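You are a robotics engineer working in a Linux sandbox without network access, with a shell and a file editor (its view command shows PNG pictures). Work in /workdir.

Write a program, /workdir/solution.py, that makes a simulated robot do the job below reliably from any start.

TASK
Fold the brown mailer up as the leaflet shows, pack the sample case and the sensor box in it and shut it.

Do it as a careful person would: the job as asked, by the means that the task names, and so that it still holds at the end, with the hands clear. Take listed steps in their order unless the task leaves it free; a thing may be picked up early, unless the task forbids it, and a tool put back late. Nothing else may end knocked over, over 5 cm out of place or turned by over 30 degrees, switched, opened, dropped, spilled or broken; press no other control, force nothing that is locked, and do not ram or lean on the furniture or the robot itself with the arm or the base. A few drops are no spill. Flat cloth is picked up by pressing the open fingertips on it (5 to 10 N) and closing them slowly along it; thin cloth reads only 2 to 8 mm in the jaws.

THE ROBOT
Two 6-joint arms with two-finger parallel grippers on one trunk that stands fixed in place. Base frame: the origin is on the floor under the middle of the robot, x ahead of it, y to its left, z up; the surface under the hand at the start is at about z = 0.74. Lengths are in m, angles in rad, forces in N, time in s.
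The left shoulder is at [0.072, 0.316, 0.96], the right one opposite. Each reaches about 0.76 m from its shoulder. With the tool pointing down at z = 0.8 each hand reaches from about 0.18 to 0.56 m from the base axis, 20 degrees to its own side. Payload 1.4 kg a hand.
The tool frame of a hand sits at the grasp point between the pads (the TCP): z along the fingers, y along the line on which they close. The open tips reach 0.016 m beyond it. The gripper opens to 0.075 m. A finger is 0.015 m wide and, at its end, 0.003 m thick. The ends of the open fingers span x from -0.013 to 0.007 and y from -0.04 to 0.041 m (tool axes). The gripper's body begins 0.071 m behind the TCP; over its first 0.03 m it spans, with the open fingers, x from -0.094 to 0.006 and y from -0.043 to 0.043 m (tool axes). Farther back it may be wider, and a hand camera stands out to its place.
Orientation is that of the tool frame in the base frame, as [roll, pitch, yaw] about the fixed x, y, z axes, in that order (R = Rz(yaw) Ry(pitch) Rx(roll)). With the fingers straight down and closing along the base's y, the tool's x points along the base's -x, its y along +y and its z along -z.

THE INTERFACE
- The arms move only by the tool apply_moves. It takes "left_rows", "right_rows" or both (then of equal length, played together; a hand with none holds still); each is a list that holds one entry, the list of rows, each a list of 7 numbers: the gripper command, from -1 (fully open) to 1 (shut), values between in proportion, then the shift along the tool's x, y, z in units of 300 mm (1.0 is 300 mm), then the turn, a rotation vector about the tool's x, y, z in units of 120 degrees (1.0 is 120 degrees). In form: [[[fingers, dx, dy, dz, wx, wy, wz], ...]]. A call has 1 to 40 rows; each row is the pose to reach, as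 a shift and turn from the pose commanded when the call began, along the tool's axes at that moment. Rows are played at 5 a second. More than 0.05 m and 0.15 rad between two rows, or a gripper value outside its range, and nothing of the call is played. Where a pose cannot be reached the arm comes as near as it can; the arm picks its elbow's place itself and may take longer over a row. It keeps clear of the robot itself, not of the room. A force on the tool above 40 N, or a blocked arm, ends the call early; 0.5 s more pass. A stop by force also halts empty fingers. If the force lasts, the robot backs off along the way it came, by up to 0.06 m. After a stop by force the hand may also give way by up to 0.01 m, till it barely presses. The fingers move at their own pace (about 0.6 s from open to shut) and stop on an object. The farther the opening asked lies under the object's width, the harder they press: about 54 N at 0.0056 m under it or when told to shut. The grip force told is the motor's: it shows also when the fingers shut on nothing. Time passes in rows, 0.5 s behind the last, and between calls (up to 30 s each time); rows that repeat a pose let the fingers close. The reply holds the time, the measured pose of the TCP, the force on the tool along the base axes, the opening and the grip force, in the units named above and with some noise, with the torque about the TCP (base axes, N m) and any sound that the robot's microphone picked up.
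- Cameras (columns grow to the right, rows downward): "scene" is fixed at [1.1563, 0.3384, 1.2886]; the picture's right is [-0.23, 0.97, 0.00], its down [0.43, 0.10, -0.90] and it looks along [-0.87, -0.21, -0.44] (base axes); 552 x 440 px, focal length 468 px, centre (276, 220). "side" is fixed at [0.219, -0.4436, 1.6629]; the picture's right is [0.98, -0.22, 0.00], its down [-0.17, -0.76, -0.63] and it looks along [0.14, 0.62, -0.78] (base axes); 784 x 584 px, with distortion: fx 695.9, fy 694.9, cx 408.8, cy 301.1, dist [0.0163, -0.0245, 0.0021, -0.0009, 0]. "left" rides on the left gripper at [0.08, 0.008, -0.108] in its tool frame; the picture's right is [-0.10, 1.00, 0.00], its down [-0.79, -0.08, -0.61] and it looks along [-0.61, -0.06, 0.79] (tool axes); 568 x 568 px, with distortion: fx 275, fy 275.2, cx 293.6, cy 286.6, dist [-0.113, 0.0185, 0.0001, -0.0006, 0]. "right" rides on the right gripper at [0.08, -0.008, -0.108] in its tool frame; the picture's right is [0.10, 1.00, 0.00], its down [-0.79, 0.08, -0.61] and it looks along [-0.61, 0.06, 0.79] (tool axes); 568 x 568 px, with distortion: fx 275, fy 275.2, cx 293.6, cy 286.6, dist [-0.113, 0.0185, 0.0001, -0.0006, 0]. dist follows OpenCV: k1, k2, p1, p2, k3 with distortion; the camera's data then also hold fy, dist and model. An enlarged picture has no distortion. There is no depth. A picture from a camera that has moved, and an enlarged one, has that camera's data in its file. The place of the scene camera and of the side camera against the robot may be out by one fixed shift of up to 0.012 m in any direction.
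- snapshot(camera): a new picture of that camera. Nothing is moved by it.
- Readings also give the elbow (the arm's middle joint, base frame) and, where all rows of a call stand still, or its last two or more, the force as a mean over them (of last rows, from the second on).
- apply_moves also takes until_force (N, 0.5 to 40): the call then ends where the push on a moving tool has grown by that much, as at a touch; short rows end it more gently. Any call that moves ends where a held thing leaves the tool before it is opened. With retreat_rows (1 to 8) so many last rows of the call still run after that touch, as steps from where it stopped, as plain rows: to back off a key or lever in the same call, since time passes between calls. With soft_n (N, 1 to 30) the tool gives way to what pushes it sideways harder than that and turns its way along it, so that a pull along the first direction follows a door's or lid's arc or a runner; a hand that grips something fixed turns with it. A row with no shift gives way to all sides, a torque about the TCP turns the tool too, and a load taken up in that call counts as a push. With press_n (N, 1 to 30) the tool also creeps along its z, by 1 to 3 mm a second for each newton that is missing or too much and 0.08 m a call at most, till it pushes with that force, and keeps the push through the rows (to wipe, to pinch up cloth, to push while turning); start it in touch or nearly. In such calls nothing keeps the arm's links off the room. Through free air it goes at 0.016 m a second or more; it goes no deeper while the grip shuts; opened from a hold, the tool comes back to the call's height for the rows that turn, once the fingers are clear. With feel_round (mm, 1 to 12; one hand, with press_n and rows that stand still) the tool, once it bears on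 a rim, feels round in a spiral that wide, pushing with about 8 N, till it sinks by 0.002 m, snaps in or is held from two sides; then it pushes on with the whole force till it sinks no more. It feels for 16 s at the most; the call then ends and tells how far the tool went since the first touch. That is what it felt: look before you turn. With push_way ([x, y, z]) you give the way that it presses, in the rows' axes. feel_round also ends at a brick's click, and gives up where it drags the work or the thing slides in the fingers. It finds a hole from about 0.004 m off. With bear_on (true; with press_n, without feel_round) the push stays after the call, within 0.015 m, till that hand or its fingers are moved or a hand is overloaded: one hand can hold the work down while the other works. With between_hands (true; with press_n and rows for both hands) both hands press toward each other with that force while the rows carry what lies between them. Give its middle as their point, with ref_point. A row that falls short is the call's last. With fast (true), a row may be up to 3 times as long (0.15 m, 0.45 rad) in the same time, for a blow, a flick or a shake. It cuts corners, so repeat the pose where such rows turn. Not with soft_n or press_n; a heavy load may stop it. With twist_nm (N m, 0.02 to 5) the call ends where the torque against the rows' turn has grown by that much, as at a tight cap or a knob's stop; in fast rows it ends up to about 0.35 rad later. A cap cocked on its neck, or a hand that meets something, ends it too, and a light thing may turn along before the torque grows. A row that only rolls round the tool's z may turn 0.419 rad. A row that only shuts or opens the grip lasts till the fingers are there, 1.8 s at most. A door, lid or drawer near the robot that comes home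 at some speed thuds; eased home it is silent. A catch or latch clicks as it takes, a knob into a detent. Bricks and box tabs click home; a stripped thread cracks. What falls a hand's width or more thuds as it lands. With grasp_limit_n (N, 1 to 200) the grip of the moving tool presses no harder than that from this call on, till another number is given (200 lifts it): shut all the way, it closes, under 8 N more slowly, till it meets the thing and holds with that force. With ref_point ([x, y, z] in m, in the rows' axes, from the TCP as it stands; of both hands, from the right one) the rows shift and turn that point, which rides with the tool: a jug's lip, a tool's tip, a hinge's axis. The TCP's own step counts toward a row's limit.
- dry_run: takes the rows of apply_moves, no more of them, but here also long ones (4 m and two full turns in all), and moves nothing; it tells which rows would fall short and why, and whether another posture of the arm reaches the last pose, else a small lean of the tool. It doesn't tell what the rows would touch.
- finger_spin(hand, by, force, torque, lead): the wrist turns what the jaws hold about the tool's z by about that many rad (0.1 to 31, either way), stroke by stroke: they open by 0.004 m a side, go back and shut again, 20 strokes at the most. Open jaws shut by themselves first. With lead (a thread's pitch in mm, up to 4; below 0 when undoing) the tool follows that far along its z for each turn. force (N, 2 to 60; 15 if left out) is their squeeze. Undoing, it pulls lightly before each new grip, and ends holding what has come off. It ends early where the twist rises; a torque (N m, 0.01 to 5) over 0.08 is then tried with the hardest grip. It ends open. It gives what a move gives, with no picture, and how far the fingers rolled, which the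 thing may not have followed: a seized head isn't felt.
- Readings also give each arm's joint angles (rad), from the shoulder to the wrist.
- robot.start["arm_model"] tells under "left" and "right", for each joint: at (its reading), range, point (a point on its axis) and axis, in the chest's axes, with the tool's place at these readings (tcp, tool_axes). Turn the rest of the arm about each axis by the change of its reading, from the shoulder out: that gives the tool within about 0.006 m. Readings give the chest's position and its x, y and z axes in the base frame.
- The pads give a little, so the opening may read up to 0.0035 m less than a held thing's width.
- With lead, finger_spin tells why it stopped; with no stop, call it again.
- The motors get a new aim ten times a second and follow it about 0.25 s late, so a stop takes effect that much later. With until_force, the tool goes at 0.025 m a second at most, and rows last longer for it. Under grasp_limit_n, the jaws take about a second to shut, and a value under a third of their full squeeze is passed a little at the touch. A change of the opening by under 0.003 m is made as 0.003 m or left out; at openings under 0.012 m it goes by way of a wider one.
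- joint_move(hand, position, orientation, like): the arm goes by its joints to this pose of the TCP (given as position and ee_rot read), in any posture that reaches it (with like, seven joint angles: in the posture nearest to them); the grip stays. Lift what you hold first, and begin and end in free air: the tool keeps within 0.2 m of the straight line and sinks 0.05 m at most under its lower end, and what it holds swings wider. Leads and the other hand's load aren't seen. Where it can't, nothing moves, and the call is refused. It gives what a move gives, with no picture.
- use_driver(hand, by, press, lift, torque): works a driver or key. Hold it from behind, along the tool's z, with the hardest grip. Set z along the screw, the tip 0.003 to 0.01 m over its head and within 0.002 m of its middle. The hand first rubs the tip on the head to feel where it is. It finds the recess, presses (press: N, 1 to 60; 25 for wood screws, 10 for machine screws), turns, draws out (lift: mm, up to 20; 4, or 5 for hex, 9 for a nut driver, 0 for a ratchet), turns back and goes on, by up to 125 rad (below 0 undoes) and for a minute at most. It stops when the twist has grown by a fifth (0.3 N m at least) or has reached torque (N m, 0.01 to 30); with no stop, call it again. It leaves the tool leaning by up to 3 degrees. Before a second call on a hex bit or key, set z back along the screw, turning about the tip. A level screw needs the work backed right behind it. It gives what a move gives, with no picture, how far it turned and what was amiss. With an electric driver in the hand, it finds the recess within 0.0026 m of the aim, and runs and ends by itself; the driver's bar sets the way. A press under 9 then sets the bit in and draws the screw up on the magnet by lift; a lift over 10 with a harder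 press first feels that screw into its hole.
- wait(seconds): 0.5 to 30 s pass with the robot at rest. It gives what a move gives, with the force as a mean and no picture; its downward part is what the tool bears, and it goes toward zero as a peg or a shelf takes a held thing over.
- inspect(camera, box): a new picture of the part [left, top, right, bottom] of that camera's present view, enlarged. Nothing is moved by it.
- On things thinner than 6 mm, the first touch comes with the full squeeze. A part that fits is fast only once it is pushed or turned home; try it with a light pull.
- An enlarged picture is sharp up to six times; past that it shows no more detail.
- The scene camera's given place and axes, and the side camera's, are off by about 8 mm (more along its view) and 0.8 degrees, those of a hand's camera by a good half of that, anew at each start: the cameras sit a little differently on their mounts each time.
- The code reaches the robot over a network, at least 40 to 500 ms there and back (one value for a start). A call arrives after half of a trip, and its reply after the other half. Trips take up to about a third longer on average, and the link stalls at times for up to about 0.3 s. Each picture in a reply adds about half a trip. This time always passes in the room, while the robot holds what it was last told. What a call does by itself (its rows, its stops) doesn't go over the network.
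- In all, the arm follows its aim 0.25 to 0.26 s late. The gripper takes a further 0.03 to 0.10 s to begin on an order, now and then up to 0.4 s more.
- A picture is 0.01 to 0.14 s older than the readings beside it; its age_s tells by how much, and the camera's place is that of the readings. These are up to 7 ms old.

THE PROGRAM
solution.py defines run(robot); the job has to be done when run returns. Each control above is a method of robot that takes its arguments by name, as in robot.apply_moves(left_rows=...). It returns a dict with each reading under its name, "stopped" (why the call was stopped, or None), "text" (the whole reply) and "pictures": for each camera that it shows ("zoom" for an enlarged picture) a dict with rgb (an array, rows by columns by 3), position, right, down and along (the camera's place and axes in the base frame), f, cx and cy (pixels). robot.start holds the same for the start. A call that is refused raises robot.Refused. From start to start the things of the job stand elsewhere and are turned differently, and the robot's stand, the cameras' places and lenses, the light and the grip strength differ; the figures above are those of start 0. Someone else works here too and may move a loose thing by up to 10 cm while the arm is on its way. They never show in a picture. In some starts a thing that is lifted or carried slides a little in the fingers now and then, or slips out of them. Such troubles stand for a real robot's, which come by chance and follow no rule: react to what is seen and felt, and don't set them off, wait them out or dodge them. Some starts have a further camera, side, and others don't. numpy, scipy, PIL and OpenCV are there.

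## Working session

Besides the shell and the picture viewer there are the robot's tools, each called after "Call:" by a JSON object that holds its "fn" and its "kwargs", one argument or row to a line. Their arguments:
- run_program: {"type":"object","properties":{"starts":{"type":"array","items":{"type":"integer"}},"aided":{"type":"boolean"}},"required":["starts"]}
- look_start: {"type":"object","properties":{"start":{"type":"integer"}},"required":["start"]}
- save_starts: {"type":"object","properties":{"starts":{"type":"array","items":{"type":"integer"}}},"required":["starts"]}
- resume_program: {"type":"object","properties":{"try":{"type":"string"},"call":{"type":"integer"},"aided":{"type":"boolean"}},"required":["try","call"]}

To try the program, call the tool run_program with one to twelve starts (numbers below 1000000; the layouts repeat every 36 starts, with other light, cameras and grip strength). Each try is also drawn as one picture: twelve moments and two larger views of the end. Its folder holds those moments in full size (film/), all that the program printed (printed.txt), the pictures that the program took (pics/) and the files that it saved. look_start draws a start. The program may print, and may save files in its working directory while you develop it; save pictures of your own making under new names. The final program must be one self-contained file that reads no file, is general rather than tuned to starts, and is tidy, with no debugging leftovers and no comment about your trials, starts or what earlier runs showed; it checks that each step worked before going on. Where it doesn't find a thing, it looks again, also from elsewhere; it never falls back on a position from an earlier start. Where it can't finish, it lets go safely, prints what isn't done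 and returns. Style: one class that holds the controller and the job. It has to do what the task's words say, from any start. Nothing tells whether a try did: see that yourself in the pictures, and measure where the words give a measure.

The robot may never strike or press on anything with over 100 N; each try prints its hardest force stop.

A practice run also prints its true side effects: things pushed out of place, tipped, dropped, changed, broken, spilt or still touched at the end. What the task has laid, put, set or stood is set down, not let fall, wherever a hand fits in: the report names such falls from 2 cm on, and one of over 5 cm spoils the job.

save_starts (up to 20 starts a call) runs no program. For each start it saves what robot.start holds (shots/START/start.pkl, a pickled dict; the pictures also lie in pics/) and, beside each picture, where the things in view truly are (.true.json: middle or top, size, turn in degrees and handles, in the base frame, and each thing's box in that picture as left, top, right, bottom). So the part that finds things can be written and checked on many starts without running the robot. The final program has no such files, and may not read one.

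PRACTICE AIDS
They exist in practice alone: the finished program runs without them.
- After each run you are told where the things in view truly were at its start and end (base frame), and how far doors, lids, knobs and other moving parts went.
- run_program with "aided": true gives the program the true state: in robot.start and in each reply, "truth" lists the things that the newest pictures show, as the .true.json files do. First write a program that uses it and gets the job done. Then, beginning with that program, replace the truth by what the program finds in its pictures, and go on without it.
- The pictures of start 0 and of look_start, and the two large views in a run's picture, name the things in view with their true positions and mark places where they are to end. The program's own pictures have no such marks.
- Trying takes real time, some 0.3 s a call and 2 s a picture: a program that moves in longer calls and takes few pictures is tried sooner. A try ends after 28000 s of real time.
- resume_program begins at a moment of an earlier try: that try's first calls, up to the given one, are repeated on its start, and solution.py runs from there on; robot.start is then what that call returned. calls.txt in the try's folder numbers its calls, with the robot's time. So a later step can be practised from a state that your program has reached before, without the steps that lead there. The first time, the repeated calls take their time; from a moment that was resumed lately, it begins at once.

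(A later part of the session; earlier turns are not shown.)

```bash
cd /workdir; cat src/d_job.py
```

```text
    # ------------------------------------------------------------ finding things

    def attempt(self, what, act, tries=4):
        """Do a step, and after a mishap let go, find the mailer again and repeat it."""
        for left in range(tries, 0, -1):
            try:
                return act()
            except RuntimeError as mishap:
                if left == 1:
                    raise
                print(f'Trying again to {what}: {mishap}.')
                self.let_go()
                self.find_mailer()

    def let_go(self):
        """Open the fingers a little, draw both hands back and take them out of the way."""
        for s in SIDES:
            if self.headroom(s, self.joints[s], self.gap[s]) < 25:
                self.grip(s, max(self.gap[s], min(self.read_gap(s) + 14, OPEN)), push=NO_PUSH, grasp_limit_n=200)
                self.go(s, self.by(s, (0, 0, 15), back=50))
        for s in sorted(SIDES, key=lambda t: self.route(t, self.posture(t, self.rest(t)[0]), self.gap[t])[1]):
            self.retire(s)

    def overview(self, sides=SIDES, aside=0):
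        """Pictures of the whole table."""
        pictures = []
        for s in sides:
            for eye, target, roll in (((330, -400, 380), (470, -500, 0), -40), ((270, -300, 380), (380, -350, 0), 40),
                                      ((330, -200, 380), (470, 100, 0), 40), ((330, -200, 380), (470, -50, 0), -40)):
                eye, target = np.multiply(eye, (1, s, 1)), np.multiply(target, (1, s, 1))
                self.travel(s, self.viewpoint(s, eye - aside * (X / 2 + Z), target, s * roll))
                pictures.append(self.shoot(s))
            self.retire(s)
        return pictures

    def search(self, thing, pictures, middle, spread):
        return hunt(self.views(pictures), marks(thing, self.scene), middle, spread, self.table if thing in ITEMS else None)

    def sight(self, s, *guesses, picture=None):
        """Look, and insist that the mailer is seen."""
        seen = self.look(s, *guesses, picture=picture)
        if seen['mailer'] < 0.5:
            raise RuntimeError('the mailer is not where it was')
        return seen

    def find_mailer(self):
        """Look the table over, and find where the mailer has got to and how it is folded."""
        for aside in (0, 60):
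            pictures, state, cov = self.overview(aside=aside), self.state.copy(), self.cov.copy()
            place, _ = self.search('mailer', pictures, self.value('mailer'), (160, 160, 60))
            pictures = self.clearest(pictures, planar(*place))[:3]
            self.refold(pictures, [self.value('mailer'), place])
            if np.mean([self.look(picture['hand'], picture=picture)['mailer'] for picture in pictures]) > 0.55:
                return
            self.state, self.cov = state, cov
        raise RuntimeError('cannot find the mailer')

    def clearest(self, pictures, box):
        """Pictures in the order of how much they show of the blank at a pose."""
        return sorted(pictures, key=lambda picture: -shade(self.views([picture]), 'card', carried(box, OUTLINE))[1].sum())

    def survey(self):
        """Find the flat blank, the items, and the free part of the table."""
        self.let_go()
        pictures = [picture for s in SIDES for picture in self.find_blank(s)]
        self.table = table_map(self.views(pictures), self.box)
        x, y, _ = TABLE_CELLS.transpose(2, 0, 1)
        self.depth = min(x[(self.table < 8) & (abs(y) < 150) & (x > 600)], default=900) + 4
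        self.note('depth',self.depth)
        for item in ITEMS:
            self.find_item(item, pictures)

    def find_blank(self, s):
        """Find the flat blank with a hand whose flaws are not known yet, and learn them roughly."""
        for aside in (0, 40, 80):
            pictures, state, cov = self.overview([s], aside), self.state.copy(), self.cov.copy()
            place, score = self.search('blank', pictures, (420, 50, 0), (260, 400, 180))
            self.note('blank',place,score)
            self.believe('mailer', place, (30, 30, 5))
            if min([self.look(s, picture=picture)['mailer'] for picture in self.clearest(pictures, self.box)][:2]) > 0.6:
                self.attempt('measure the hands against the blank', lambda: self.calibrate(s, 3))
                return pictures
            self.state, self.cov = state, cov
        raise RuntimeError('cannot find the mailer')

    def calibrate(self, s, count):
        """Look at the flat blank in varied postures, to learn where the hand and its camera truly are."""
        rng, middle, offers = np.random.default_rng(0), carried(self.box, (0, 60, 0)), []
        for _ in range(3000):
            R = lean(np.r_[polar(rng.uniform(0, 360)), 0], rng.uniform(-35, 5), -s * rng.uniform(-10, 40))
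            sight = R @ unit(TIP - self.mount[s][:3, 3] + 15 * X)
            T = pose(R, middle - sight * rng.uniform(230, 330) - R @ self.mount[s][:3, 3])
            q = self.posture(s, T)
            if len(offers) < 50 and leeway(q) > 0.08 and self.headroom(s, q, OPEN) > 30:
                offers.append((T, q))
            if len(offers) == 50:
                break
        chosen, tips = offers[:1], 0
        while chosen and len(chosen) < count:
            chosen.append(max(offers, key=lambda offer: min(np.linalg.norm(offer[1] - q) for _, q in chosen)))
        while chosen:
            T, _ = chosen.pop(int(np.argmin([abs(q - self.joints[s]).max() for _, q in chosen])))
            self.travel(s, (T, OPEN))
            picture = self.shoot(s)
            tips += self.find_fingertips(s, picture)
            if self.look(s, picture=picture)['mailer'] < 0.5:
                raise RuntimeError('the mailer is not where it was')
        self.retire(s)
        if tips < 2:
            raise RuntimeError('the fingertips did not show')

    def find_item(self, item, pictures=()):
        for aside in (None, 0, 40, 80)[not pictures:]:
            pictures = pictures if aside is None else self.overview(aside=aside)
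            place, score = self.search(item, pictures, (480, 50, 0), (350, 680, 180))
            self.note(item,place,score)
            if score > 0.55:
                return self.believe(item, (*place, 0), (6, 6, 6, 0.01))
        raise RuntimeError('cannot find the ' + item)

    # ------------------------------------------------------------ handling the items

    def grasps(self, item):
        """Ways to take an item across its width, as hand and tool pose in the item's frame, the upright first."""
        ways = grid(SIDES, SIDES, (0, 12, -12, 24, -24, 36, -36), (0, 6, -6), (0, 15, -15, 30, -30))
        for s, flip, along, across, offset in sorted(ways, key=lambda w: abs(w[2:]) @ (1, 3, 0.7)):
            R = lean(flip * X, along, across)
            low = (ITEMS[item][1] / 2 + 10) * abs(R[2, 1]) + 6 * abs(R[2, 0])
            yield int(s), pose(R, np.array([offset, 0, max(5, 2 + low)]) - R @ TIP)

    def grasp(self, item, upright=False):
        """The best grasp within reach for an item where it lies, or None."""
        place = planar(*self.value(item))
        for s, hold in self.grasps(item):
            if upright and hold[2, 2] > -0.999:
                return None
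            if all(self.reachable(s, pose(p=z * Z) @ place @ hold, OPEN, 0.06) for z in (0, 45)):
                return s, hold
        return None

    def still_there(self, s, item):
        """Look at an item from close by; if it has been moved, find it again."""
        before = self.value(item)
        self.doubt(item, (5, 5, 4, 0))
        if (self.look(s)[item] or 0) > 0.6:
            return np.linalg.norm(self.value(item) - before) < 12
        place, score = self.search(item, [self.shoot(s)], before[:3], (130, 130, 180))
        self.note(item,'near',place,score)
        self.believe(item, (*place, 0), (6, 6, 6, 0.01)) if score > 0.55 else self.find_item(item)
        return False

    def rake(self, item):
        """Draw an item that lies too far off nearer, with the shut fingertips pressed on its top."""
        def room(pull):
            corners = footprint(item, pose(p=pull) @ planar(*place))
            return min(20, from_things(np.c_[corners, np.zeros((6, 2))], placed(self.scene))[:len(PANELS)].min())

        def raking(tilt, roll):
            R = lean(about(Z, roll) @ home, *tilt * home[:2])
            return [(pose(R, top + shift - R @ TIP), 0) for shift in (40 * Z, 0, pull)]

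        place = self.value(item)
        top = np.r_[place[:2], ITEMS[item][2] + 4]
        s = min(SIDES, key=lambda t: np.linalg.norm(SHOULDER[t] - top))
        home = unit((SHOULDER[s] - top) * (1, 1, 0))
        pull = max((100 * about(Z, turn) @ home for turn in (0, 20, -20, 40, -40)), key=room)
        way = self.choose(itertools.starmap(raking, itertools.product((25, 35, 45, 55, 65), (90, -90))), lambda way: {s: way})
        if way is None:
            raise RuntimeError(f'the {item} is out of reach')
        self.travel(s, way[0])
        if self.still_there(s, item):
            shift = pose(p=(self.value(item) - place)[:3] * (1, 1, 0))
            self.bear_down(s, (shift @ way[1][0], 0), 4)
            self.go(s, (shift @ way[2][0], 0), step=7)
            self.rep(s,'raked')
            self.ease_off(s)
            self.believe(item, self.value(item) + np.r_[pull, 0], (10, 10, 10, 0.01))
            self.still_there(s, item)

    def pick(self, item, upright=False):
        """Take an item off the table; gives the hand and the tool's pose in the item's frame."""
        for _ in range(6):
            way = self.grasp(item, upright) or self.grasp(item)
            if way is None:
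                self.rake(item)
                continue
            s, hold = way
            if self.headroom(-s, self.joints[-s], self.gap[-s]) < 60:
                self.retire(-s)
            self.travel(s, (pose(p=45 * Z) @ planar(*self.value(item)) @ hold, OPEN))
            if self.still_there(s, item):
                T = planar(*self.value(item)) @ hold
                self.go(s, (pose(p=28 * Z) @ T, OPEN), (T, OPEN), step=7, hold=2)
                self.grip(s, 0, hold=6, grasp_limit_n=12)
                self.rep(s,'grasp')
                if self.holds(s, item):
                    self.forget(item)
                    return s, hold
                self.grip(s, OPEN, grasp_limit_n=200)
                self.go(s, self.by(s, (0, 0, 45)))
        raise RuntimeError('cannot grasp the ' + item)

    def holds(self, s, item):
        return abs(self.read_gap(s) - ITEMS[item][1]) < 6

    def carry(self, s, item, *way, **options):
        self.go(s, *[(T, 0) for T in way], **options)
        if not self.holds(s, item):
            self.grip(s, OPEN, grasp_limit_n=200)
            self.go(s, self.by(s, (0, 0, 60)))
            self.retire(s)
            self.find_item(item)
            raise RuntimeError(f'the {item} slipped out')

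    def slide_plan(self, goal):
        """Poses of the blank on its way to a goal; a long turn is made where the table has most room."""
        now = self.value('mailer')
        turn = wrapped(goal[2] - now[2])
        start, end = (carried(planar(*place), PIVOT)[:2] for place in (now, goal))
        stops = [np.r_[start, now[2]], np.r_[end, now[2] + turn]]
        if abs(turn) > 35:
            middle = min(end[0], self.depth - 295), end[1]
            first = min(np.linalg.norm(middle - start) / 5, abs(turn) - 30) * np.sign(turn)
            stops[1:1] = np.r_[middle, now[2] + first], np.r_[middle, now[2] + turn - 25 * np.sign(turn)]
        path = [stops[0], *[p for a, b in zip(stops[:-1], stops[1:])
                            for p in np.linspace(a, b, int(abs((b - a) / (25, 25, 7)).max()) + 2)[1:]]]
        return [planar(*place) @ pose(p=-PIVOT) for place in path]

    def spare_place(self, item):
        """A function that tells how far a place for an item is from the mailer's way and from the table's edge."""
        outline = np.vstack([OUTLINE, grid((-200, 200), (-95, 95), [0])])
        swept = np.vstack([carried(T, outline)[:, :2] for T in self.slide_plan((self.flat_x, 0, -90))]
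                          + [grid(range(260, 500, 20), (-265, 265))])

        def spare(place):
            corners = footprint(item, planar(*place))
            return np.linalg.norm(swept[:, None] - corners, axis=2).min(), sample(self.table, table_cell(corners)).min()

        return spare

    def swing(self, s, start, end):
        """Tool poses from one to another, turning the way that the wrist allows, without a dip."""
        postures = np.linspace(self.posture(s, start), self.posture(s, end), 7)
        way = [actual(s, self.state[FLAWS[s]], q, np.zeros(6), NO_PUSH) for q in postures]
        return [pose(T[:3, :3], p) for T, p in zip(way, np.linspace(start[:3, 3], end[:3, 3], 7))]

    def park(self, item, s, hold):
        """Set a held item down out of the mailer's way, where it can be taken with an upright hand."""
        here, up = self.aim(s), pose(p=30 * Z)
        places = grid(range(240, 600, 20), -s * np.arange(240, 560, 15), range(0, 360, 30))
        room = np.array([*map(self.spare_place(item), places)])
        far = np.linalg.norm(places[:, :2] - SHOULDER[s][:2], axis=1)
        merit = np.minimum(np.minimum(room[:, 0], 3 * room[:, 1] - 30), 65) - np.maximum(far - 420, 0) / 2
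        turned = abs(wrapped(places[:, 2] - flat(here @ np.linalg.inv(hold))[2]))
        merit -= np.linalg.norm(places[:, :2] - here[:2, 3], axis=1) / 40 + turned / 30
        for place in places[np.argsort(-merit)]:
            T = planar(*place) @ hold
            if self.reachable(s, T, 50) and all(self.reachable(s, P, 50) for P in self.swing(s, up @ here, up @ T)[2::2]):
                break
        self.note('park',place)
        self.carry(s, item, up @ here, step=10)
        self.carry(s, item, *self.swing(s, up @ here, up @ T))
        self.carry(s, item, pose(p=-Z) @ T, step=5)
        self.grip(s, OPEN, grasp_limit_n=200)
        self.believe(item, (*place, 0), (6, 6, 6, 0.01))
        self.go(s, self.by(s, (0, 0, 60)))
        if (self.look(s)[item] or 0) < 0.5:
            self.find_item(item)
        self.retire(s)

    def clear_away(self):
        for item in ITEMS:
            if self.spare_place(item)(self.value(item))[0] < 35 or not self.grasp(item, upright=True):
                self.park(item, *self.pick(item))

    @property
    def flat_x(self):
        """How far from the robot the flat blank is worked on: its lid must stay short of what stands behind."""
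        return max(np.clip(self.depth - 332, 325, 390), self.depth - 440)

    @property
    def wall_x(self):
        """How far from the robot the front wall is raised."""
        return max(390, self.flat_x)

    @property
    def tray_x(self):
        """How far from the robot the side walls are rolled: the floor must lie wholly on the table."""
        return max(365, self.depth - 464)
```

```bash
cd /workdir; cat src/e_fold.py src/e_walls.py
```

```text
    # ------------------------------------------------------------ the flat blank

    def holder(self, s, busy, line=0, aside=45):
        """A waypoint for pressing the blank down near a line y = const, with room for the other hand, or None."""
        def pressing(x, y, out, ahead, roll):
            R = lean(about(Z, s * roll) @ -X, ahead, -s * out)
            return pose(R, carried(self.box, (x, y, CARD)) + 7 * np.hypot(*R[:2, 2]) * Z - R @ TIP), 0

        def ways(waypoint):
            return {s: [(pose(p=45 * Z) @ waypoint[0], 0), waypoint, self.strained(s, waypoint, -28 * Z)], -s: busy}

        spots = np.vstack([grid((-80, -45, 0, 45, 80), (-98, -45, 0, 45, 98, 165)), grid((-140, 140), (-40, 0, 40))])
        usual = -aside * s * self.box[1, :2]
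        spots = [(x, y, np.linalg.norm(usual - (x, y))) for x, y in spots if abs(y - line) < 95
                 and leeway(self.posture(s, pressing(x, y, 20, 0, 0)[0])) > -0.25]
        variants = sorted(itertools.product(spots, (20, 30, 10, 40, 0), (0, -15, 15, -30), (0, -45, 45)),
                          key=lambda v: v[0][2] / 4 + abs(v[1] - 20) + abs(v[2]) + abs(v[3]) / 3)
        return self.choose((pressing(x, y, *rest) for (x, y, _), *rest in variants), ways, 30)

    def bear_down(self, s, waypoint, force):
        self.travel(s, (pose(p=25 * Z) @ waypoint[0], 0))
        self.go(s, waypoint, step=6, hold=0)
        self.press(s, -force * Z)

    def ease_off(self, s, height=45):
        if self.push[s].any():
            self.press(s, NO_PUSH, hold=2)
            self.go(s, self.by(s, height * Z), hold=0)

    def prying(self, panel, flip, lean_by):
        """Waypoints of the outer of the open fingers for each phase of creasing an ear or a side wall.

        The finger lifts the card by friction on its end face, about the fold nearest to the edge. Once
        that fold has taken a set, the finger gets under the card and sweeps the whole panel over.
        """
        (hinge, edge, radius, slant, top, *_), out = CREASES[panel], panel[1] * X

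        def arc(angle, radius, tilt=5, z=0, knee=0):
            (cos, sin), R = polar(angle), lean(flip * TOWARD_ROBOT, panel[1] * tilt, lean_by)
            point = hinge + knee * out + (radius - knee) * (cos * out + sin * Z) + (z + 5 * abs(R[1, 2])) * Z
            return self.at(point, R, OPEN, TIP + np.sign(R[:, 1] @ out) * OPEN / 2 * Y)

        lift = [arc(angle, edge, knee=max(0, edge - 66)) for angle in (12, 24, 37, 50)]
        sweep = [arc(angle, radius, slant, 3 + slant / 10) for angle in np.linspace(0, top, 10)]
        return {'hover': [arc(self.value(panel) / 2, edge + 16, z=30)],
                'touch': [arc(0, edge + 12, z=12), arc(0, edge + 9, z=-1), arc(0, edge, z=-1)],
                'ease': [arc(0, edge, z=4)], 'lift': lift[:2], 'bend': lift[2:],
                'sweep': [arc(35, edge + 25), arc(15, edge + 25, slant), arc(0, edge + 15, slant, 8), *sweep],
                'leave': [*sweep[-2:4:-1], arc(50, edge + 15, slant), arc(55, edge + 30, 15, 10)]}

    def plan_crease(self, panel):
        """Hand, its phases and the other hand's hold for creasing a panel where the blank lies, or None."""
        def busy(phases):
            return [*phases['hover'], phases['touch'][-1], *phases['sweep'][1:3], phases['sweep'][-1]]

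        hinge = CREASES[panel][0]
        for s in sorted(SIDES, key=lambda t: np.linalg.norm(SHOULDER[t] - carried(self.box, hinge * (1.4, 1, 0)))):
            ways = (self.prying(panel, flip, lean_by) for lean_by in (0, 10, -10, 20, -20, 30, -30) for flip in SIDES)
            phases = self.choose(ways, lambda phases: {s: busy(phases)})
            held = self.push[-s].any() and abs(self.fingertip(-s)[1] - hinge[1]) < 102
            if phases and held and self.spare({s: busy(phases), -s: [self.by(-s)]}) > 20:
                return s, phases, self.by(-s)
            hold = phases and self.holder(-s, busy(phases), hinge[1])
            if hold:
                return s, phases, hold
        return None

    def creased(self, panel):
        return self.value(panel) > 0.75 * CREASES[panel][-1]

    def pry(self, s, phases, out, force):
        """Lift a flat panel by its edge; tells whether the edge held the finger back to the end."""
        self.go(s, *phases['touch'], step=3, hold=0)
        self.press(s, -force * out - 2 * Z)
        for phase, down, step in (('ease', 0.2, 0.7), ('lift', 0.2, 8), ('bend', 0.55, 8)):
            self.rep(s,phase)
            if self.lag(s) @ out < -11:
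                return False
            self.go(s, *phases[phase], push=-force * unit(out + down * Z), step=step, hold=0)
        self.rep(s,'pried')
        return self.lag(s) @ out > -11

    def crease(self, panel):
        """While one hand holds the blank down, lift an ear or a side wall by its edge and bend it over till it stays up."""
        out, (*_, least, rest) = panel[1] * X, CREASES[panel]
        for force in least + np.array([0, 1.5, 3, 0]):
            if self.creased(panel):
                return
            plan = self.plan_crease(panel)
            if plan is None:
                raise RuntimeError(f'the {panel[0]} is out of reach')
            s, phases, hold = plan
            before = np.linalg.inv(self.box)
            if not (self.push[-s].any() and np.allclose(hold[0], self.aim(-s))):
                for t in SIDES:
                    self.ease_off(t)
                self.approach({s: self.shifted(*phases['hover'], 30 * Z), -s: self.shifted(hold, 25 * Z)})
                self.sight(-s)
                self.bear_down(-s, (self.box @ before @ hold[0], 0), 28)
            self.travel(s, *phases['hover'])
            self.doubt('mailer', NUDGED)
            self.sight(s)
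            phases = {name: [(self.box @ before @ T, gap) for T, gap in way] for name, way in phases.items()}
            if self.value(panel) < 10 and not self.pry(s, phases, out, force):
                self.go(s, *phases['hover'], push=NO_PUSH)
                self.sight(s)
            self.go(s, *phases['sweep'][:3], push=NO_PUSH, hold=0)
            self.rep(s,'set')
            self.go(s, *phases['sweep'][3:], step=10)
            self.rep(s,'swept')
            self.go(s, *phases['leave'], step=15)
            self.expect({panel: rest}, 8)
            if panel in EARS:
                self.doubt(PANELS[panel][0], 1)
            else:
                self.expect(side_wall(panel[1], rest, 9), 5)
            self.sight(s, {}, {panel: rest / 2}, {panel: 5})
        if not self.creased(panel):
            raise RuntimeError(f'the {panel[0]} does not stay up')

    def by_ear(self, ear, lean_by, flip=1, depth=35, along=35):
        """Waypoints, by the angles of the ear and its wall, for a hand that pinches an ear from its free end."""
        wall, s = ear[0].split()[0], ear[1]
        point = s * (105 + depth), (66.5 + along) * (1 if wall == 'back' else -1)
        way = np.array([-s, -1]) * polar(lean_by)

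        def pinch(angle, wall_angle=self.value(wall), gap=0, back=0):
            return self.pinching(ear, {wall: wall_angle, ear: angle}, point, way, (0, -flip), gap, back)

        return pinch

    def take(self, s, pinch, *angles, back=45):
        """Close the fingers on a panel, after a look from just short of it."""
        self.travel(s, pinch(*angles, gap=56, back=back))
        self.doubt('mailer', NUDGED / 2)
        self.sight(s)
        self.go(s, pinch(*angles, gap=56), step=10, hold=0)
        self.go(s, pinch(*angles), hold=4)
        self.rep(s,'pinch')
        self.check_pinch(s)

    def check_pinch(self, s):
        if not 0.8 < self.read_gap(s) < 5:
            raise RuntimeError('the fingers missed the card')

    def release(self, s, waypoint, gap=56, back=45):
        self.go(s, waypoint, step=10, hold=0)
        self.go(s, (waypoint[0], gap), push=NO_PUSH, hold=3)
        self.go(s, self.by(s, back=back))

    def along(self, way, poses):
        """Waypoints that keep their place on the mailer while it goes through poses."""
        return [(pose_ @ np.linalg.inv(self.box) @ T, gap) for (T, gap), pose_ in zip(way, poses)]

    def lies_at(self, x, slack):
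        """Whether the mailer lies square before the robot, x away."""
        miss = self.value('mailer') - (x, 0, -90)
        return (abs(np.r_[miss[:2], wrapped(miss[2])]) < slack * np.array([7, 12, 2.5])).all()

    def toward(self, x, count, lateness=1):
        """Poses of the mailer on its way to lying square before the robot, x away."""
        now = self.value('mailer')
        way = np.array([x - now[0], -now[1], wrapped(-90 - now[2])])
        return [planar(*now + way * (k / count) ** lateness) for k in range(1, count + 1)]

    def haul(self, ways, poses, **options):
        """Take the mailer, which the hands pinch, through poses on the table, and the hands through waypoints on it."""
        self.move({s: self.along(way, poses) for s, way in ways.items()}, **{'step': 14, 'turn': 4, **options})
        self.state[SCENE][:3] = flat(poses[-1])
        self.doubt('mailer', NUDGED * 1.5)

    def plan_haul(self, plan):
        """The ear, hand and pinch that take the blank farthest along a plan, the ear's angle, and how far."""
        offers = []
        for ear in EARS:
            raised = self.value(ear) > 50
            if not raised and (carried(self.box, CREASES[ear][0] + 65 * ear[1] * X)[0] < self.depth - 530
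                               or self.plan_crease(ear) is None):
                continue
            for lean_by, angle, flip, s in itertools.product((0, 15, -15, 30, -30), (85, 65, 105), SIDES, SIDES):
                pinch = self.by_ear(ear, lean_by, flip)
                way = [[pinch(angle), pinch(75, gap=56, back=45)], [pinch(angle), pinch(angle, gap=56, back=45)]]
                count = len([*itertools.takewhile(lambda T: self.spare(
                    {s: self.along(way[T is not plan[0]], [T, T])}) > 15, plan)])
                offers.append((count - (not raised) * min(2, count / 3), ear, s, pinch, angle, count))
                if count == len(plan):
                    break
        offers = [offer for offer in offers if offer[-1] >= min(len(plan), 5)]
        return max(offers, key=by_score)[1:] if offers else None

    def shoves(self, goal):
        """Pushes on the blank's rim, as the fingertip's track and the blank's poses, the most helpful first."""
        offers, items = [], placed(self.scene)
        for x, y, u, v in RIM:
            point, way = np.array([x, y, 0]), -np.array([u, v, 0])
            turn = np.cross(point - PIVOT, way)[2] / 150 ** 2
            step = pose(p=PIVOT) @ planar(*way[:2], np.degrees(turn)) @ pose(p=-PIVOT)
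            step = np.linalg.matrix_power(step, int(20 / (1 + (150 * turn) ** 2)))
            poses = [self.box]
            while len(poses) < 7:
                poses.append(poses[-1] @ step)
                outline = carried(poses[-1], OUTLINE)
                if outline[:, 0].max() > self.depth - 5 or min(
                        from_things(np.c_[outline, np.zeros(len(outline))], items)[len(PANELS):]) < 12:
                    break
                track = np.array([carried(self.box, point - 20 * way), *[carried(T, point - 5 * way) for T in poses]])
                if sample(self.table, table_cell(track)).min() > 15 and len(poses) > 2:
                    offers.append((np.square(outline - carried(goal, OUTLINE)).mean(), track, poses[-1]))
        return [offer[1:] for offer in sorted(offers, key=by_score)]

    def shove(self, goal):
        """Push the blank some way toward a pose with the shut fingertips, which trail on the table."""
        for track, after in self.shoves(goal):
            def trailing(s, tilt, roll):
                R = lean(about(Z, roll) @ unit(SHOULDER[s] - track[0]), *tilt * unit(track[-1] - track[0])[:2])
                return s, [(pose(R, point + 7 * np.hypot(*R[:2, 2]) * Z - R @ TIP), 0) for point in track]

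            variants = itertools.starmap(trailing, itertools.product(SIDES, (12, 24), (0, 60, -60)))
            s, way = self.choose(variants, lambda variant: dict([variant])) or (None, None)
            if way and self.headroom(s, self.posture(s, pose(p=30 * Z) @ way[0][0]), 0) > 15:
                break
        else:
            raise RuntimeError('the blank is out of reach')
        self.retire(-s)
        self.bear_down(s, way[0], 2.5)
        self.rep(s,'down')
        self.go(s, *way[1:], step=7)
        self.rep(s,'shoved')
        self.ease_off(s)
        self.retire(s)
        place, _ = self.search('blank', [self.shoot(t) for t in SIDES], flat(after), (70, 70, 25))
        self.believe('mailer', place, (10, 10, 3))
        for t in SIDES:
            self.sight(t)

    def place_blank(self, slack=1):
        """Bring the flat blank before the robot with its lid pointing away, leading it by a raised ear."""
        goal = np.array([self.flat_x, 0, -90])
        for _ in range(16):
            if self.lies_at(self.flat_x, slack):
                return
            slack = 1
            self.tell=False
            plan = self.slide_plan(goal)
            for t in SIDES:
                self.ease_off(t)
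            offer = self.plan_haul(plan)
            if offer is None:
                self.note('shove',self.value('mailer'))
                self.shove(plan[:7][-1])
                continue
            ear, s, pinch, angle, count = offer
            self.tell=True; self.note('haul',ear,s,angle,count,len(self.slide_plan(goal)))
            self.crease(ear)
            for t in SIDES:
                self.ease_off(t)
            self.retire(-s)
            self.take(s, pinch, 75)
            self.go(s, pinch(angle), hold=0)
            self.haul({s: [pinch(angle)] * count}, self.slide_plan(goal)[:count], hold=2)
            self.rep(s,'hauled')
            self.release(s, pinch(angle))
            self.doubt(ear, 5)
            self.sight(s)
        raise RuntimeError('the blank does not come into place')

    def crease_blank(self):
        """Place the blank, and crease its ears and side walls."""
        self.place_blank()
        for panel in (*EARS, ('outer', RIGHT), ('outer', LEFT)):
            if not self.creased(panel):
                self.place_blank(3)
                self.crease(panel)
        for s in SIDES:
            self.ease_off(s)

    # ------------------------------------------------------------ the walls

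    def crank(self, wall, goal, x=None):
        """With the right hand on its ear, turn the front or back wall up to an angle, bringing the mailer to x.

        The mailer is moved late, when the lid has risen clear of what stands behind it.
        """
        def way(pinch):
            return [pinch(*angles) for angles in np.linspace(start, (ear_to, goal), 9)[1:]]

        def poses():
            return self.toward(x, 8, 3) if x else [self.box] * 8

        ear, (ear_from, ear_to, *spot) = (wall + ' ear', RIGHT), (80, 85, 38, 35) if goal < 70 else (75, 91, 30, 43)
        start = np.clip(self.value(ear) + 14, 60, ear_from), self.value(wall)
        pinch = self.choose((self.by_ear(ear, lean_by, 1, *spot) for lean_by in range(-40, 60, 3)), lambda pinch: {
            RIGHT: [pinch(*start, 56, 30), pinch(*start), *self.along(way(pinch), poses())[3::4]]}, np.inf)
        if pinch is None:
            raise RuntimeError(f'the {wall} wall is out of reach')
        self.take(RIGHT, pinch, *start, back=30)
        self.haul({RIGHT: way(pinch)}, poses(), push={RIGHT: -5 * Z}, late=True, step=8)
        self.rep(RIGHT,'top')
        self.expect({wall: goal}, 4)
        return pinch

    def crease_wall(self, wall, goal, x):
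        """Bend the front or back wall up so that it stays raised, and leave the mailer at x."""
        rest = 0.55 * goal - 5
        if self.value(wall) > 0.6 * rest and abs(self.value('mailer')[0] - x) < 12:
            return
        self.retire(LEFT)
        pinch = self.crank(wall, goal, x)
        self.go(RIGHT, pinch(85, 0.85 * goal), pinch(85, 0.7 * goal), step=10, hold=0)
        self.release(RIGHT, pinch(85, rest + 2), back=30)
        self.expect({wall: rest}, 4)
        self.retire(RIGHT)
        self.sight(RIGHT, {}, {wall: 0})
        if self.value(wall) < 0.6 * rest:
            raise RuntimeError(f'the {wall} wall does not stay up')

    def raise_front(self):
        """Get a finger under the front wall, sweep it up, pinch it, and so bring the mailer to its place."""
        def arc(angle, radius, tilt, z):
            (cos, sin), (ahead, out) = polar(angle), polar(tilt)
            R = frame((-0.27, out, -ahead), X)
            return self.at((72, -66.5 - radius * cos, radius * sin + z), R, OPEN, TIP - np.sign(R[1, 1]) * OPEN / 2 * Y)

        def pinch(angle, gap=0):
            waypoint = self.pinching('front', {'front': angle}, (72, -106.5), (-0.27, 1), (1, 0), gap)
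            return self.shifted(waypoint, folded('front', {'front': angle})[:3, 2] * max(gap / 2 - 1.5, 0))

        def entry():
            if self.value('front') > 35:
                return arc(35, 80, 10, 50), arc(35, 78, 25, 15), arc(30, 70, 25, 2), arc(28, 55, 25, 2), arc(25, 45, 25, 2)
            return arc(0, 72, 10, 70), arc(0, 72, 25, 25), arc(0, 70, 25, 6), arc(0, 55, 25, 6), arc(10, 50, 25, 4)

        hold = self.holder(LEFT, [entry()[2], arc(65, 42, 25, 2), pinch(93)], aside=0)
        if hold is None:
            raise RuntimeError('the front wall is out of reach')
        self.approach({LEFT: self.shifted(hold, 25 * Z), RIGHT: entry()[0]})
        self.bear_down(LEFT, hold, 25)
        self.doubt('mailer', NUDGED / 2)
        self.sight(RIGHT)
        self.go(RIGHT, *entry()[1:3], step=12, hold=0)
        self.go(RIGHT, *entry()[3:], step=6, hold=0)
        self.go(RIGHT, arc(25, 42, 25, 2), arc(35, 42, 25, 2), step=6, push=(0, 3, 3), hold=0)
        self.peek(RIGHT,'swept')
        self.go(RIGHT, *[arc(angle, 42, 25, 2) for angle in (45, 55, 65)], step=6, push=(0, 5, 2.5))
        self.peek(RIGHT,'swept')
        self.go(RIGHT, *[pinch(65, gap) for gap in (60, 45, 30, 15, 0)], step=4, hold=3)
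        self.peek(RIGHT,'pinch')
        self.check_pinch(RIGHT)
        self.go(RIGHT, *map(pinch, (75, 85, 93)), step=6, push=(0, 2, -6))
        self.peek(RIGHT,'up')
        self.trim[RIGHT] = self.lag(RIGHT) * Z
        self.go(RIGHT, pinch(93), push=-3 * Z)
        self.ease_off(LEFT, 90)
        self.expect({'front': 91}, 3)
        self.expect({('front ear', s): 84 for s in SIDES})
        self.haul({RIGHT: [pinch(93)] * 2}, self.toward(self.tray_x, 2), step=8)
        self.peek(RIGHT,'hauled')
        self.settle(RIGHT, (1, 1, 0))
        self.go(RIGHT, pinch(96), push=-10 * Z, hold=3)
        self.peek(RIGHT,'hauled')

    def straddle(self, s, height=0, roll=0, gap=68):
        """The waypoint at which the slanted edges of the open fingers lie across the top of a side of the mailer."""
        R = about(X, roll) @ lean(-s * X, 30 * s)
        return self.at((107 * s, -gap / 2 - 2, 60 + height), R, gap, np.array([-28, -np.sign(R[1, 1]) * (gap / 2 + 2), -11]))

    def stand_walls(self):
        """Stand the front and back walls up; the left hand keeps them so by bearing on their ears.

        It then spreads its fingers a little, so that the walls don't lean into the way of the side wall.
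        """
        self.raise_front()
        self.travel(LEFT, self.straddle(LEFT, 70, 14))
        self.sight(LEFT)
        self.go(LEFT, self.straddle(LEFT, 20, 14))
        self.settle(LEFT, (1, 1, 0))
        self.go(LEFT, self.straddle(LEFT, 0, 14), step=4, hold=0)
        self.press(LEFT, -12 * Z)
        self.rep(LEFT,'press')
        self.grip(RIGHT, 50, push=NO_PUSH)
        self.go(RIGHT, self.by(RIGHT, (25, 0, 70)))
        self.doubt('front', 4)
        self.crank('back', 91)
        self.go(LEFT, self.straddle(LEFT), turn=2.3, push=-24 * Z, hold=3)
        self.rep(LEFT,'both')
        self.grip(RIGHT, 24, hold=4, push=NO_PUSH)
        self.go(RIGHT, self.by(RIGHT, (0, -5, 50)), self.at((125, -10, 150), lean(TOWARD_ROBOT, 10, -20), 24), step=15)
        self.grip(LEFT, OPEN)
        self.expect({'front': 89, 'back': 90}, 2)
        self.expect({ear: 84 for ear in EARS})
        for panel in TOP:
            self.doubt(panel, 3)
        self.sight(RIGHT)
        if min(self.value('front'), self.value('back')) < 83:
            raise RuntimeError('the walls do not stand')

    def astride(self, s, x, z, tilt, gap):
        """The waypoint that has the inner fingertip at x, z over a side of the mailer, the wrist tilted outward."""
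        R = frame((-s * polar(tilt)[1], 0.34, -polar(tilt)[0]), TOWARD_ROBOT)
        return self.at((s * x, -12, z), R, gap, TIP - np.sign(s * R[0, 1]) * gap / 2 * Y)

    def roll_side(self, s):
        """Turn a side wall up and roll its inner half over the ears; a slanted finger presses the ridge down."""
        def finger(*where):
            return self.astride(s, *where)

        def on_wall(outer, fold, tilt, gap, off=1):
            x, _, z = carried(folded(('inner', s), side_wall(s, outer, fold)), (198 * s, 0, -off))
            return finger(s * x, z, tilt, gap)

        self.travel(s, finger(215, 170, 20, 45))
        self.doubt('mailer', NUDGED / 2)
        self.sight(s)
        if self.value(('ridge', s)) + self.value(('inner', s)) < 50:
            self.go(s, finger(225, 90, 42, 45), step=30, hold=0)
            self.go(s, on_wall(self.value(('outer', s)), 7, 42, 45, 8), step=15, hold=0)
            self.go(s, on_wall(65, 10, 42, 45), on_wall(80, 14, 45, 48), on_wall(91, 20, 48, 50), step=8)
            self.rep(s,'upright')
            self.go(s, *[on_wall(91, fold, 55, 52) for fold in (28, 36, 45)], step=6, push=(-3 * s, 0, -4))
        else:
            self.go(s, finger(125, 140, 42, OPEN), finger(118, 85, 42, OPEN), hold=0)
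            self.go(s, finger(95, 86, 42, OPEN), finger(56, 102, 42, OPEN), step=8)
            self.peek(s,'upright')
            self.go(s, finger(80, 70, 55, 56), step=6, push=(-3 * s, 0, -2))
        self.peek(s,'level')
        self.go(s, finger(86, 60, 58, 52), step=4, push=(-3 * s, 0, -5), hold=0)
        self.press(s, (-4 * s, 0, -14))
        self.peek(s,'ridge')
        self.go(s, finger(86, 57, 30, 44), finger(86, 48, 5, 36), step=5, push=(-s, 0, -5), hold=0)
        self.peek(s,'past')
        self.go(s, finger(84, 26, 0, 39), step=4, push=-4 * Z)
        self.rep(s,'deep')

    def push_tabs(self, s):
        """Squeeze a rolled side wall together, and bear down with a grip so light that the pads drag its tabs home."""
        self.go(s, self.astride(s, 89, 26, 0, 31), self.astride(s, 93, 26, 0, 23), self.astride(s, 105, 26, 0, 0),
                step=30, hold=5, push=NO_PUSH)
        for _ in range(4):
            self.grip(s, 0, hold=5, grasp_limit_n=16)
            self.note('grip',self.read_gap(s),self.reply[NAME[s]+'_finger_force'])
            if self.read_gap(s) < 9.8 and self.reply[NAME[s] + '_finger_force'] < 25:
                break
            self.grip(s, self.read_gap(s) + 5, hold=2, grasp_limit_n=200)
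            self.grip(s, 0, hold=5)
        self.heard, height = '', self.fingertip(s)[2]
        for force, squeeze in ((24, 16), (34, 16), (34, 10)):
            if 'click' not in self.heard and self.fingertip(s)[2] > height - 12:
                self.go(s, self.by(s), push=(4 * s, force / 4, -force), hold=5, grasp_limit_n=squeeze)
                self.peek(s,force); self.note(self.reply[NAME[s]+'_force'],self.reply[NAME[s]+'_finger_force'],self.fingertip(s)[2])
        self.go(s, self.astride(s, 105, self.fingertip(s)[2], 0, 0), push=NO_PUSH, hold=2)
        self.grip(s, 30, grasp_limit_n=200)
        self.go(s, self.astride(s, 90, 95, 0, 30), hold=0)

    def seat(self, s):
        """Bear down on a rolled side wall, which presses its tabs home and holds the mailer."""
        self.travel(s, self.straddle(s, 40, gap=64), self.straddle(s, 22, gap=64))
        self.go(s, self.straddle(s, 8, gap=64), step=5, hold=0)
        self.press(s, -26 * Z, hold=4)
        self.peek(s,'seat'); self.note(self.reply[NAME[s]+'_force'])

    def unseat(self, s):
        self.press(s, NO_PUSH)
        self.go(s, self.by(s, (0, -10, 50)), self.by(s, (40 * s, -20, 100)))

    def latch(self, s):
        """Roll a side wall in and lock it, while the other hand holds the mailer."""
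        for _ in range(3):
            self.roll_side(s)
            self.push_tabs(s)
            self.expect(side_wall(s, 90, 90), 3)
            self.expect({(ear, s): 90 for ear in ('front ear', 'back ear')}, 1)
            for panel in TOP:
                self.doubt(panel, 2)
            self.seat(s)
            self.unseat(s)
            self.sight(s, {}, side_wall(s, 48, 54))
            if self.value(('outer', s)) > 80:
                held = {name: angle for name, angle in TRAY.items() if name[-1] != -s}
                self.locked.update(held)
                return self.expect(held, 0.5)
        raise RuntimeError(f'the {NAME[s]} side wall does not stay locked')

    def fold_tray(self):
        """Stand the front and back walls up, and lock the side walls over their ears."""
        if not self.locked:
            if self.value('front') < 35:
                if not self.lies_at(self.wall_x, 10):
                    self.place_blank()
                self.crease_wall('back', 63, self.wall_x)
                self.crease_wall('front', 42, self.wall_x)
            elif not self.lies_at(self.tray_x + 5, 2.5):
                self.crease_wall('back', 88, self.tray_x + 5)
            self.stand_walls()
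            self.latch(RIGHT)
        self.seat(RIGHT)
        if self.push[LEFT].any():
            self.unseat(LEFT)
        self.latch(LEFT)
        self.unseat(RIGHT)
```

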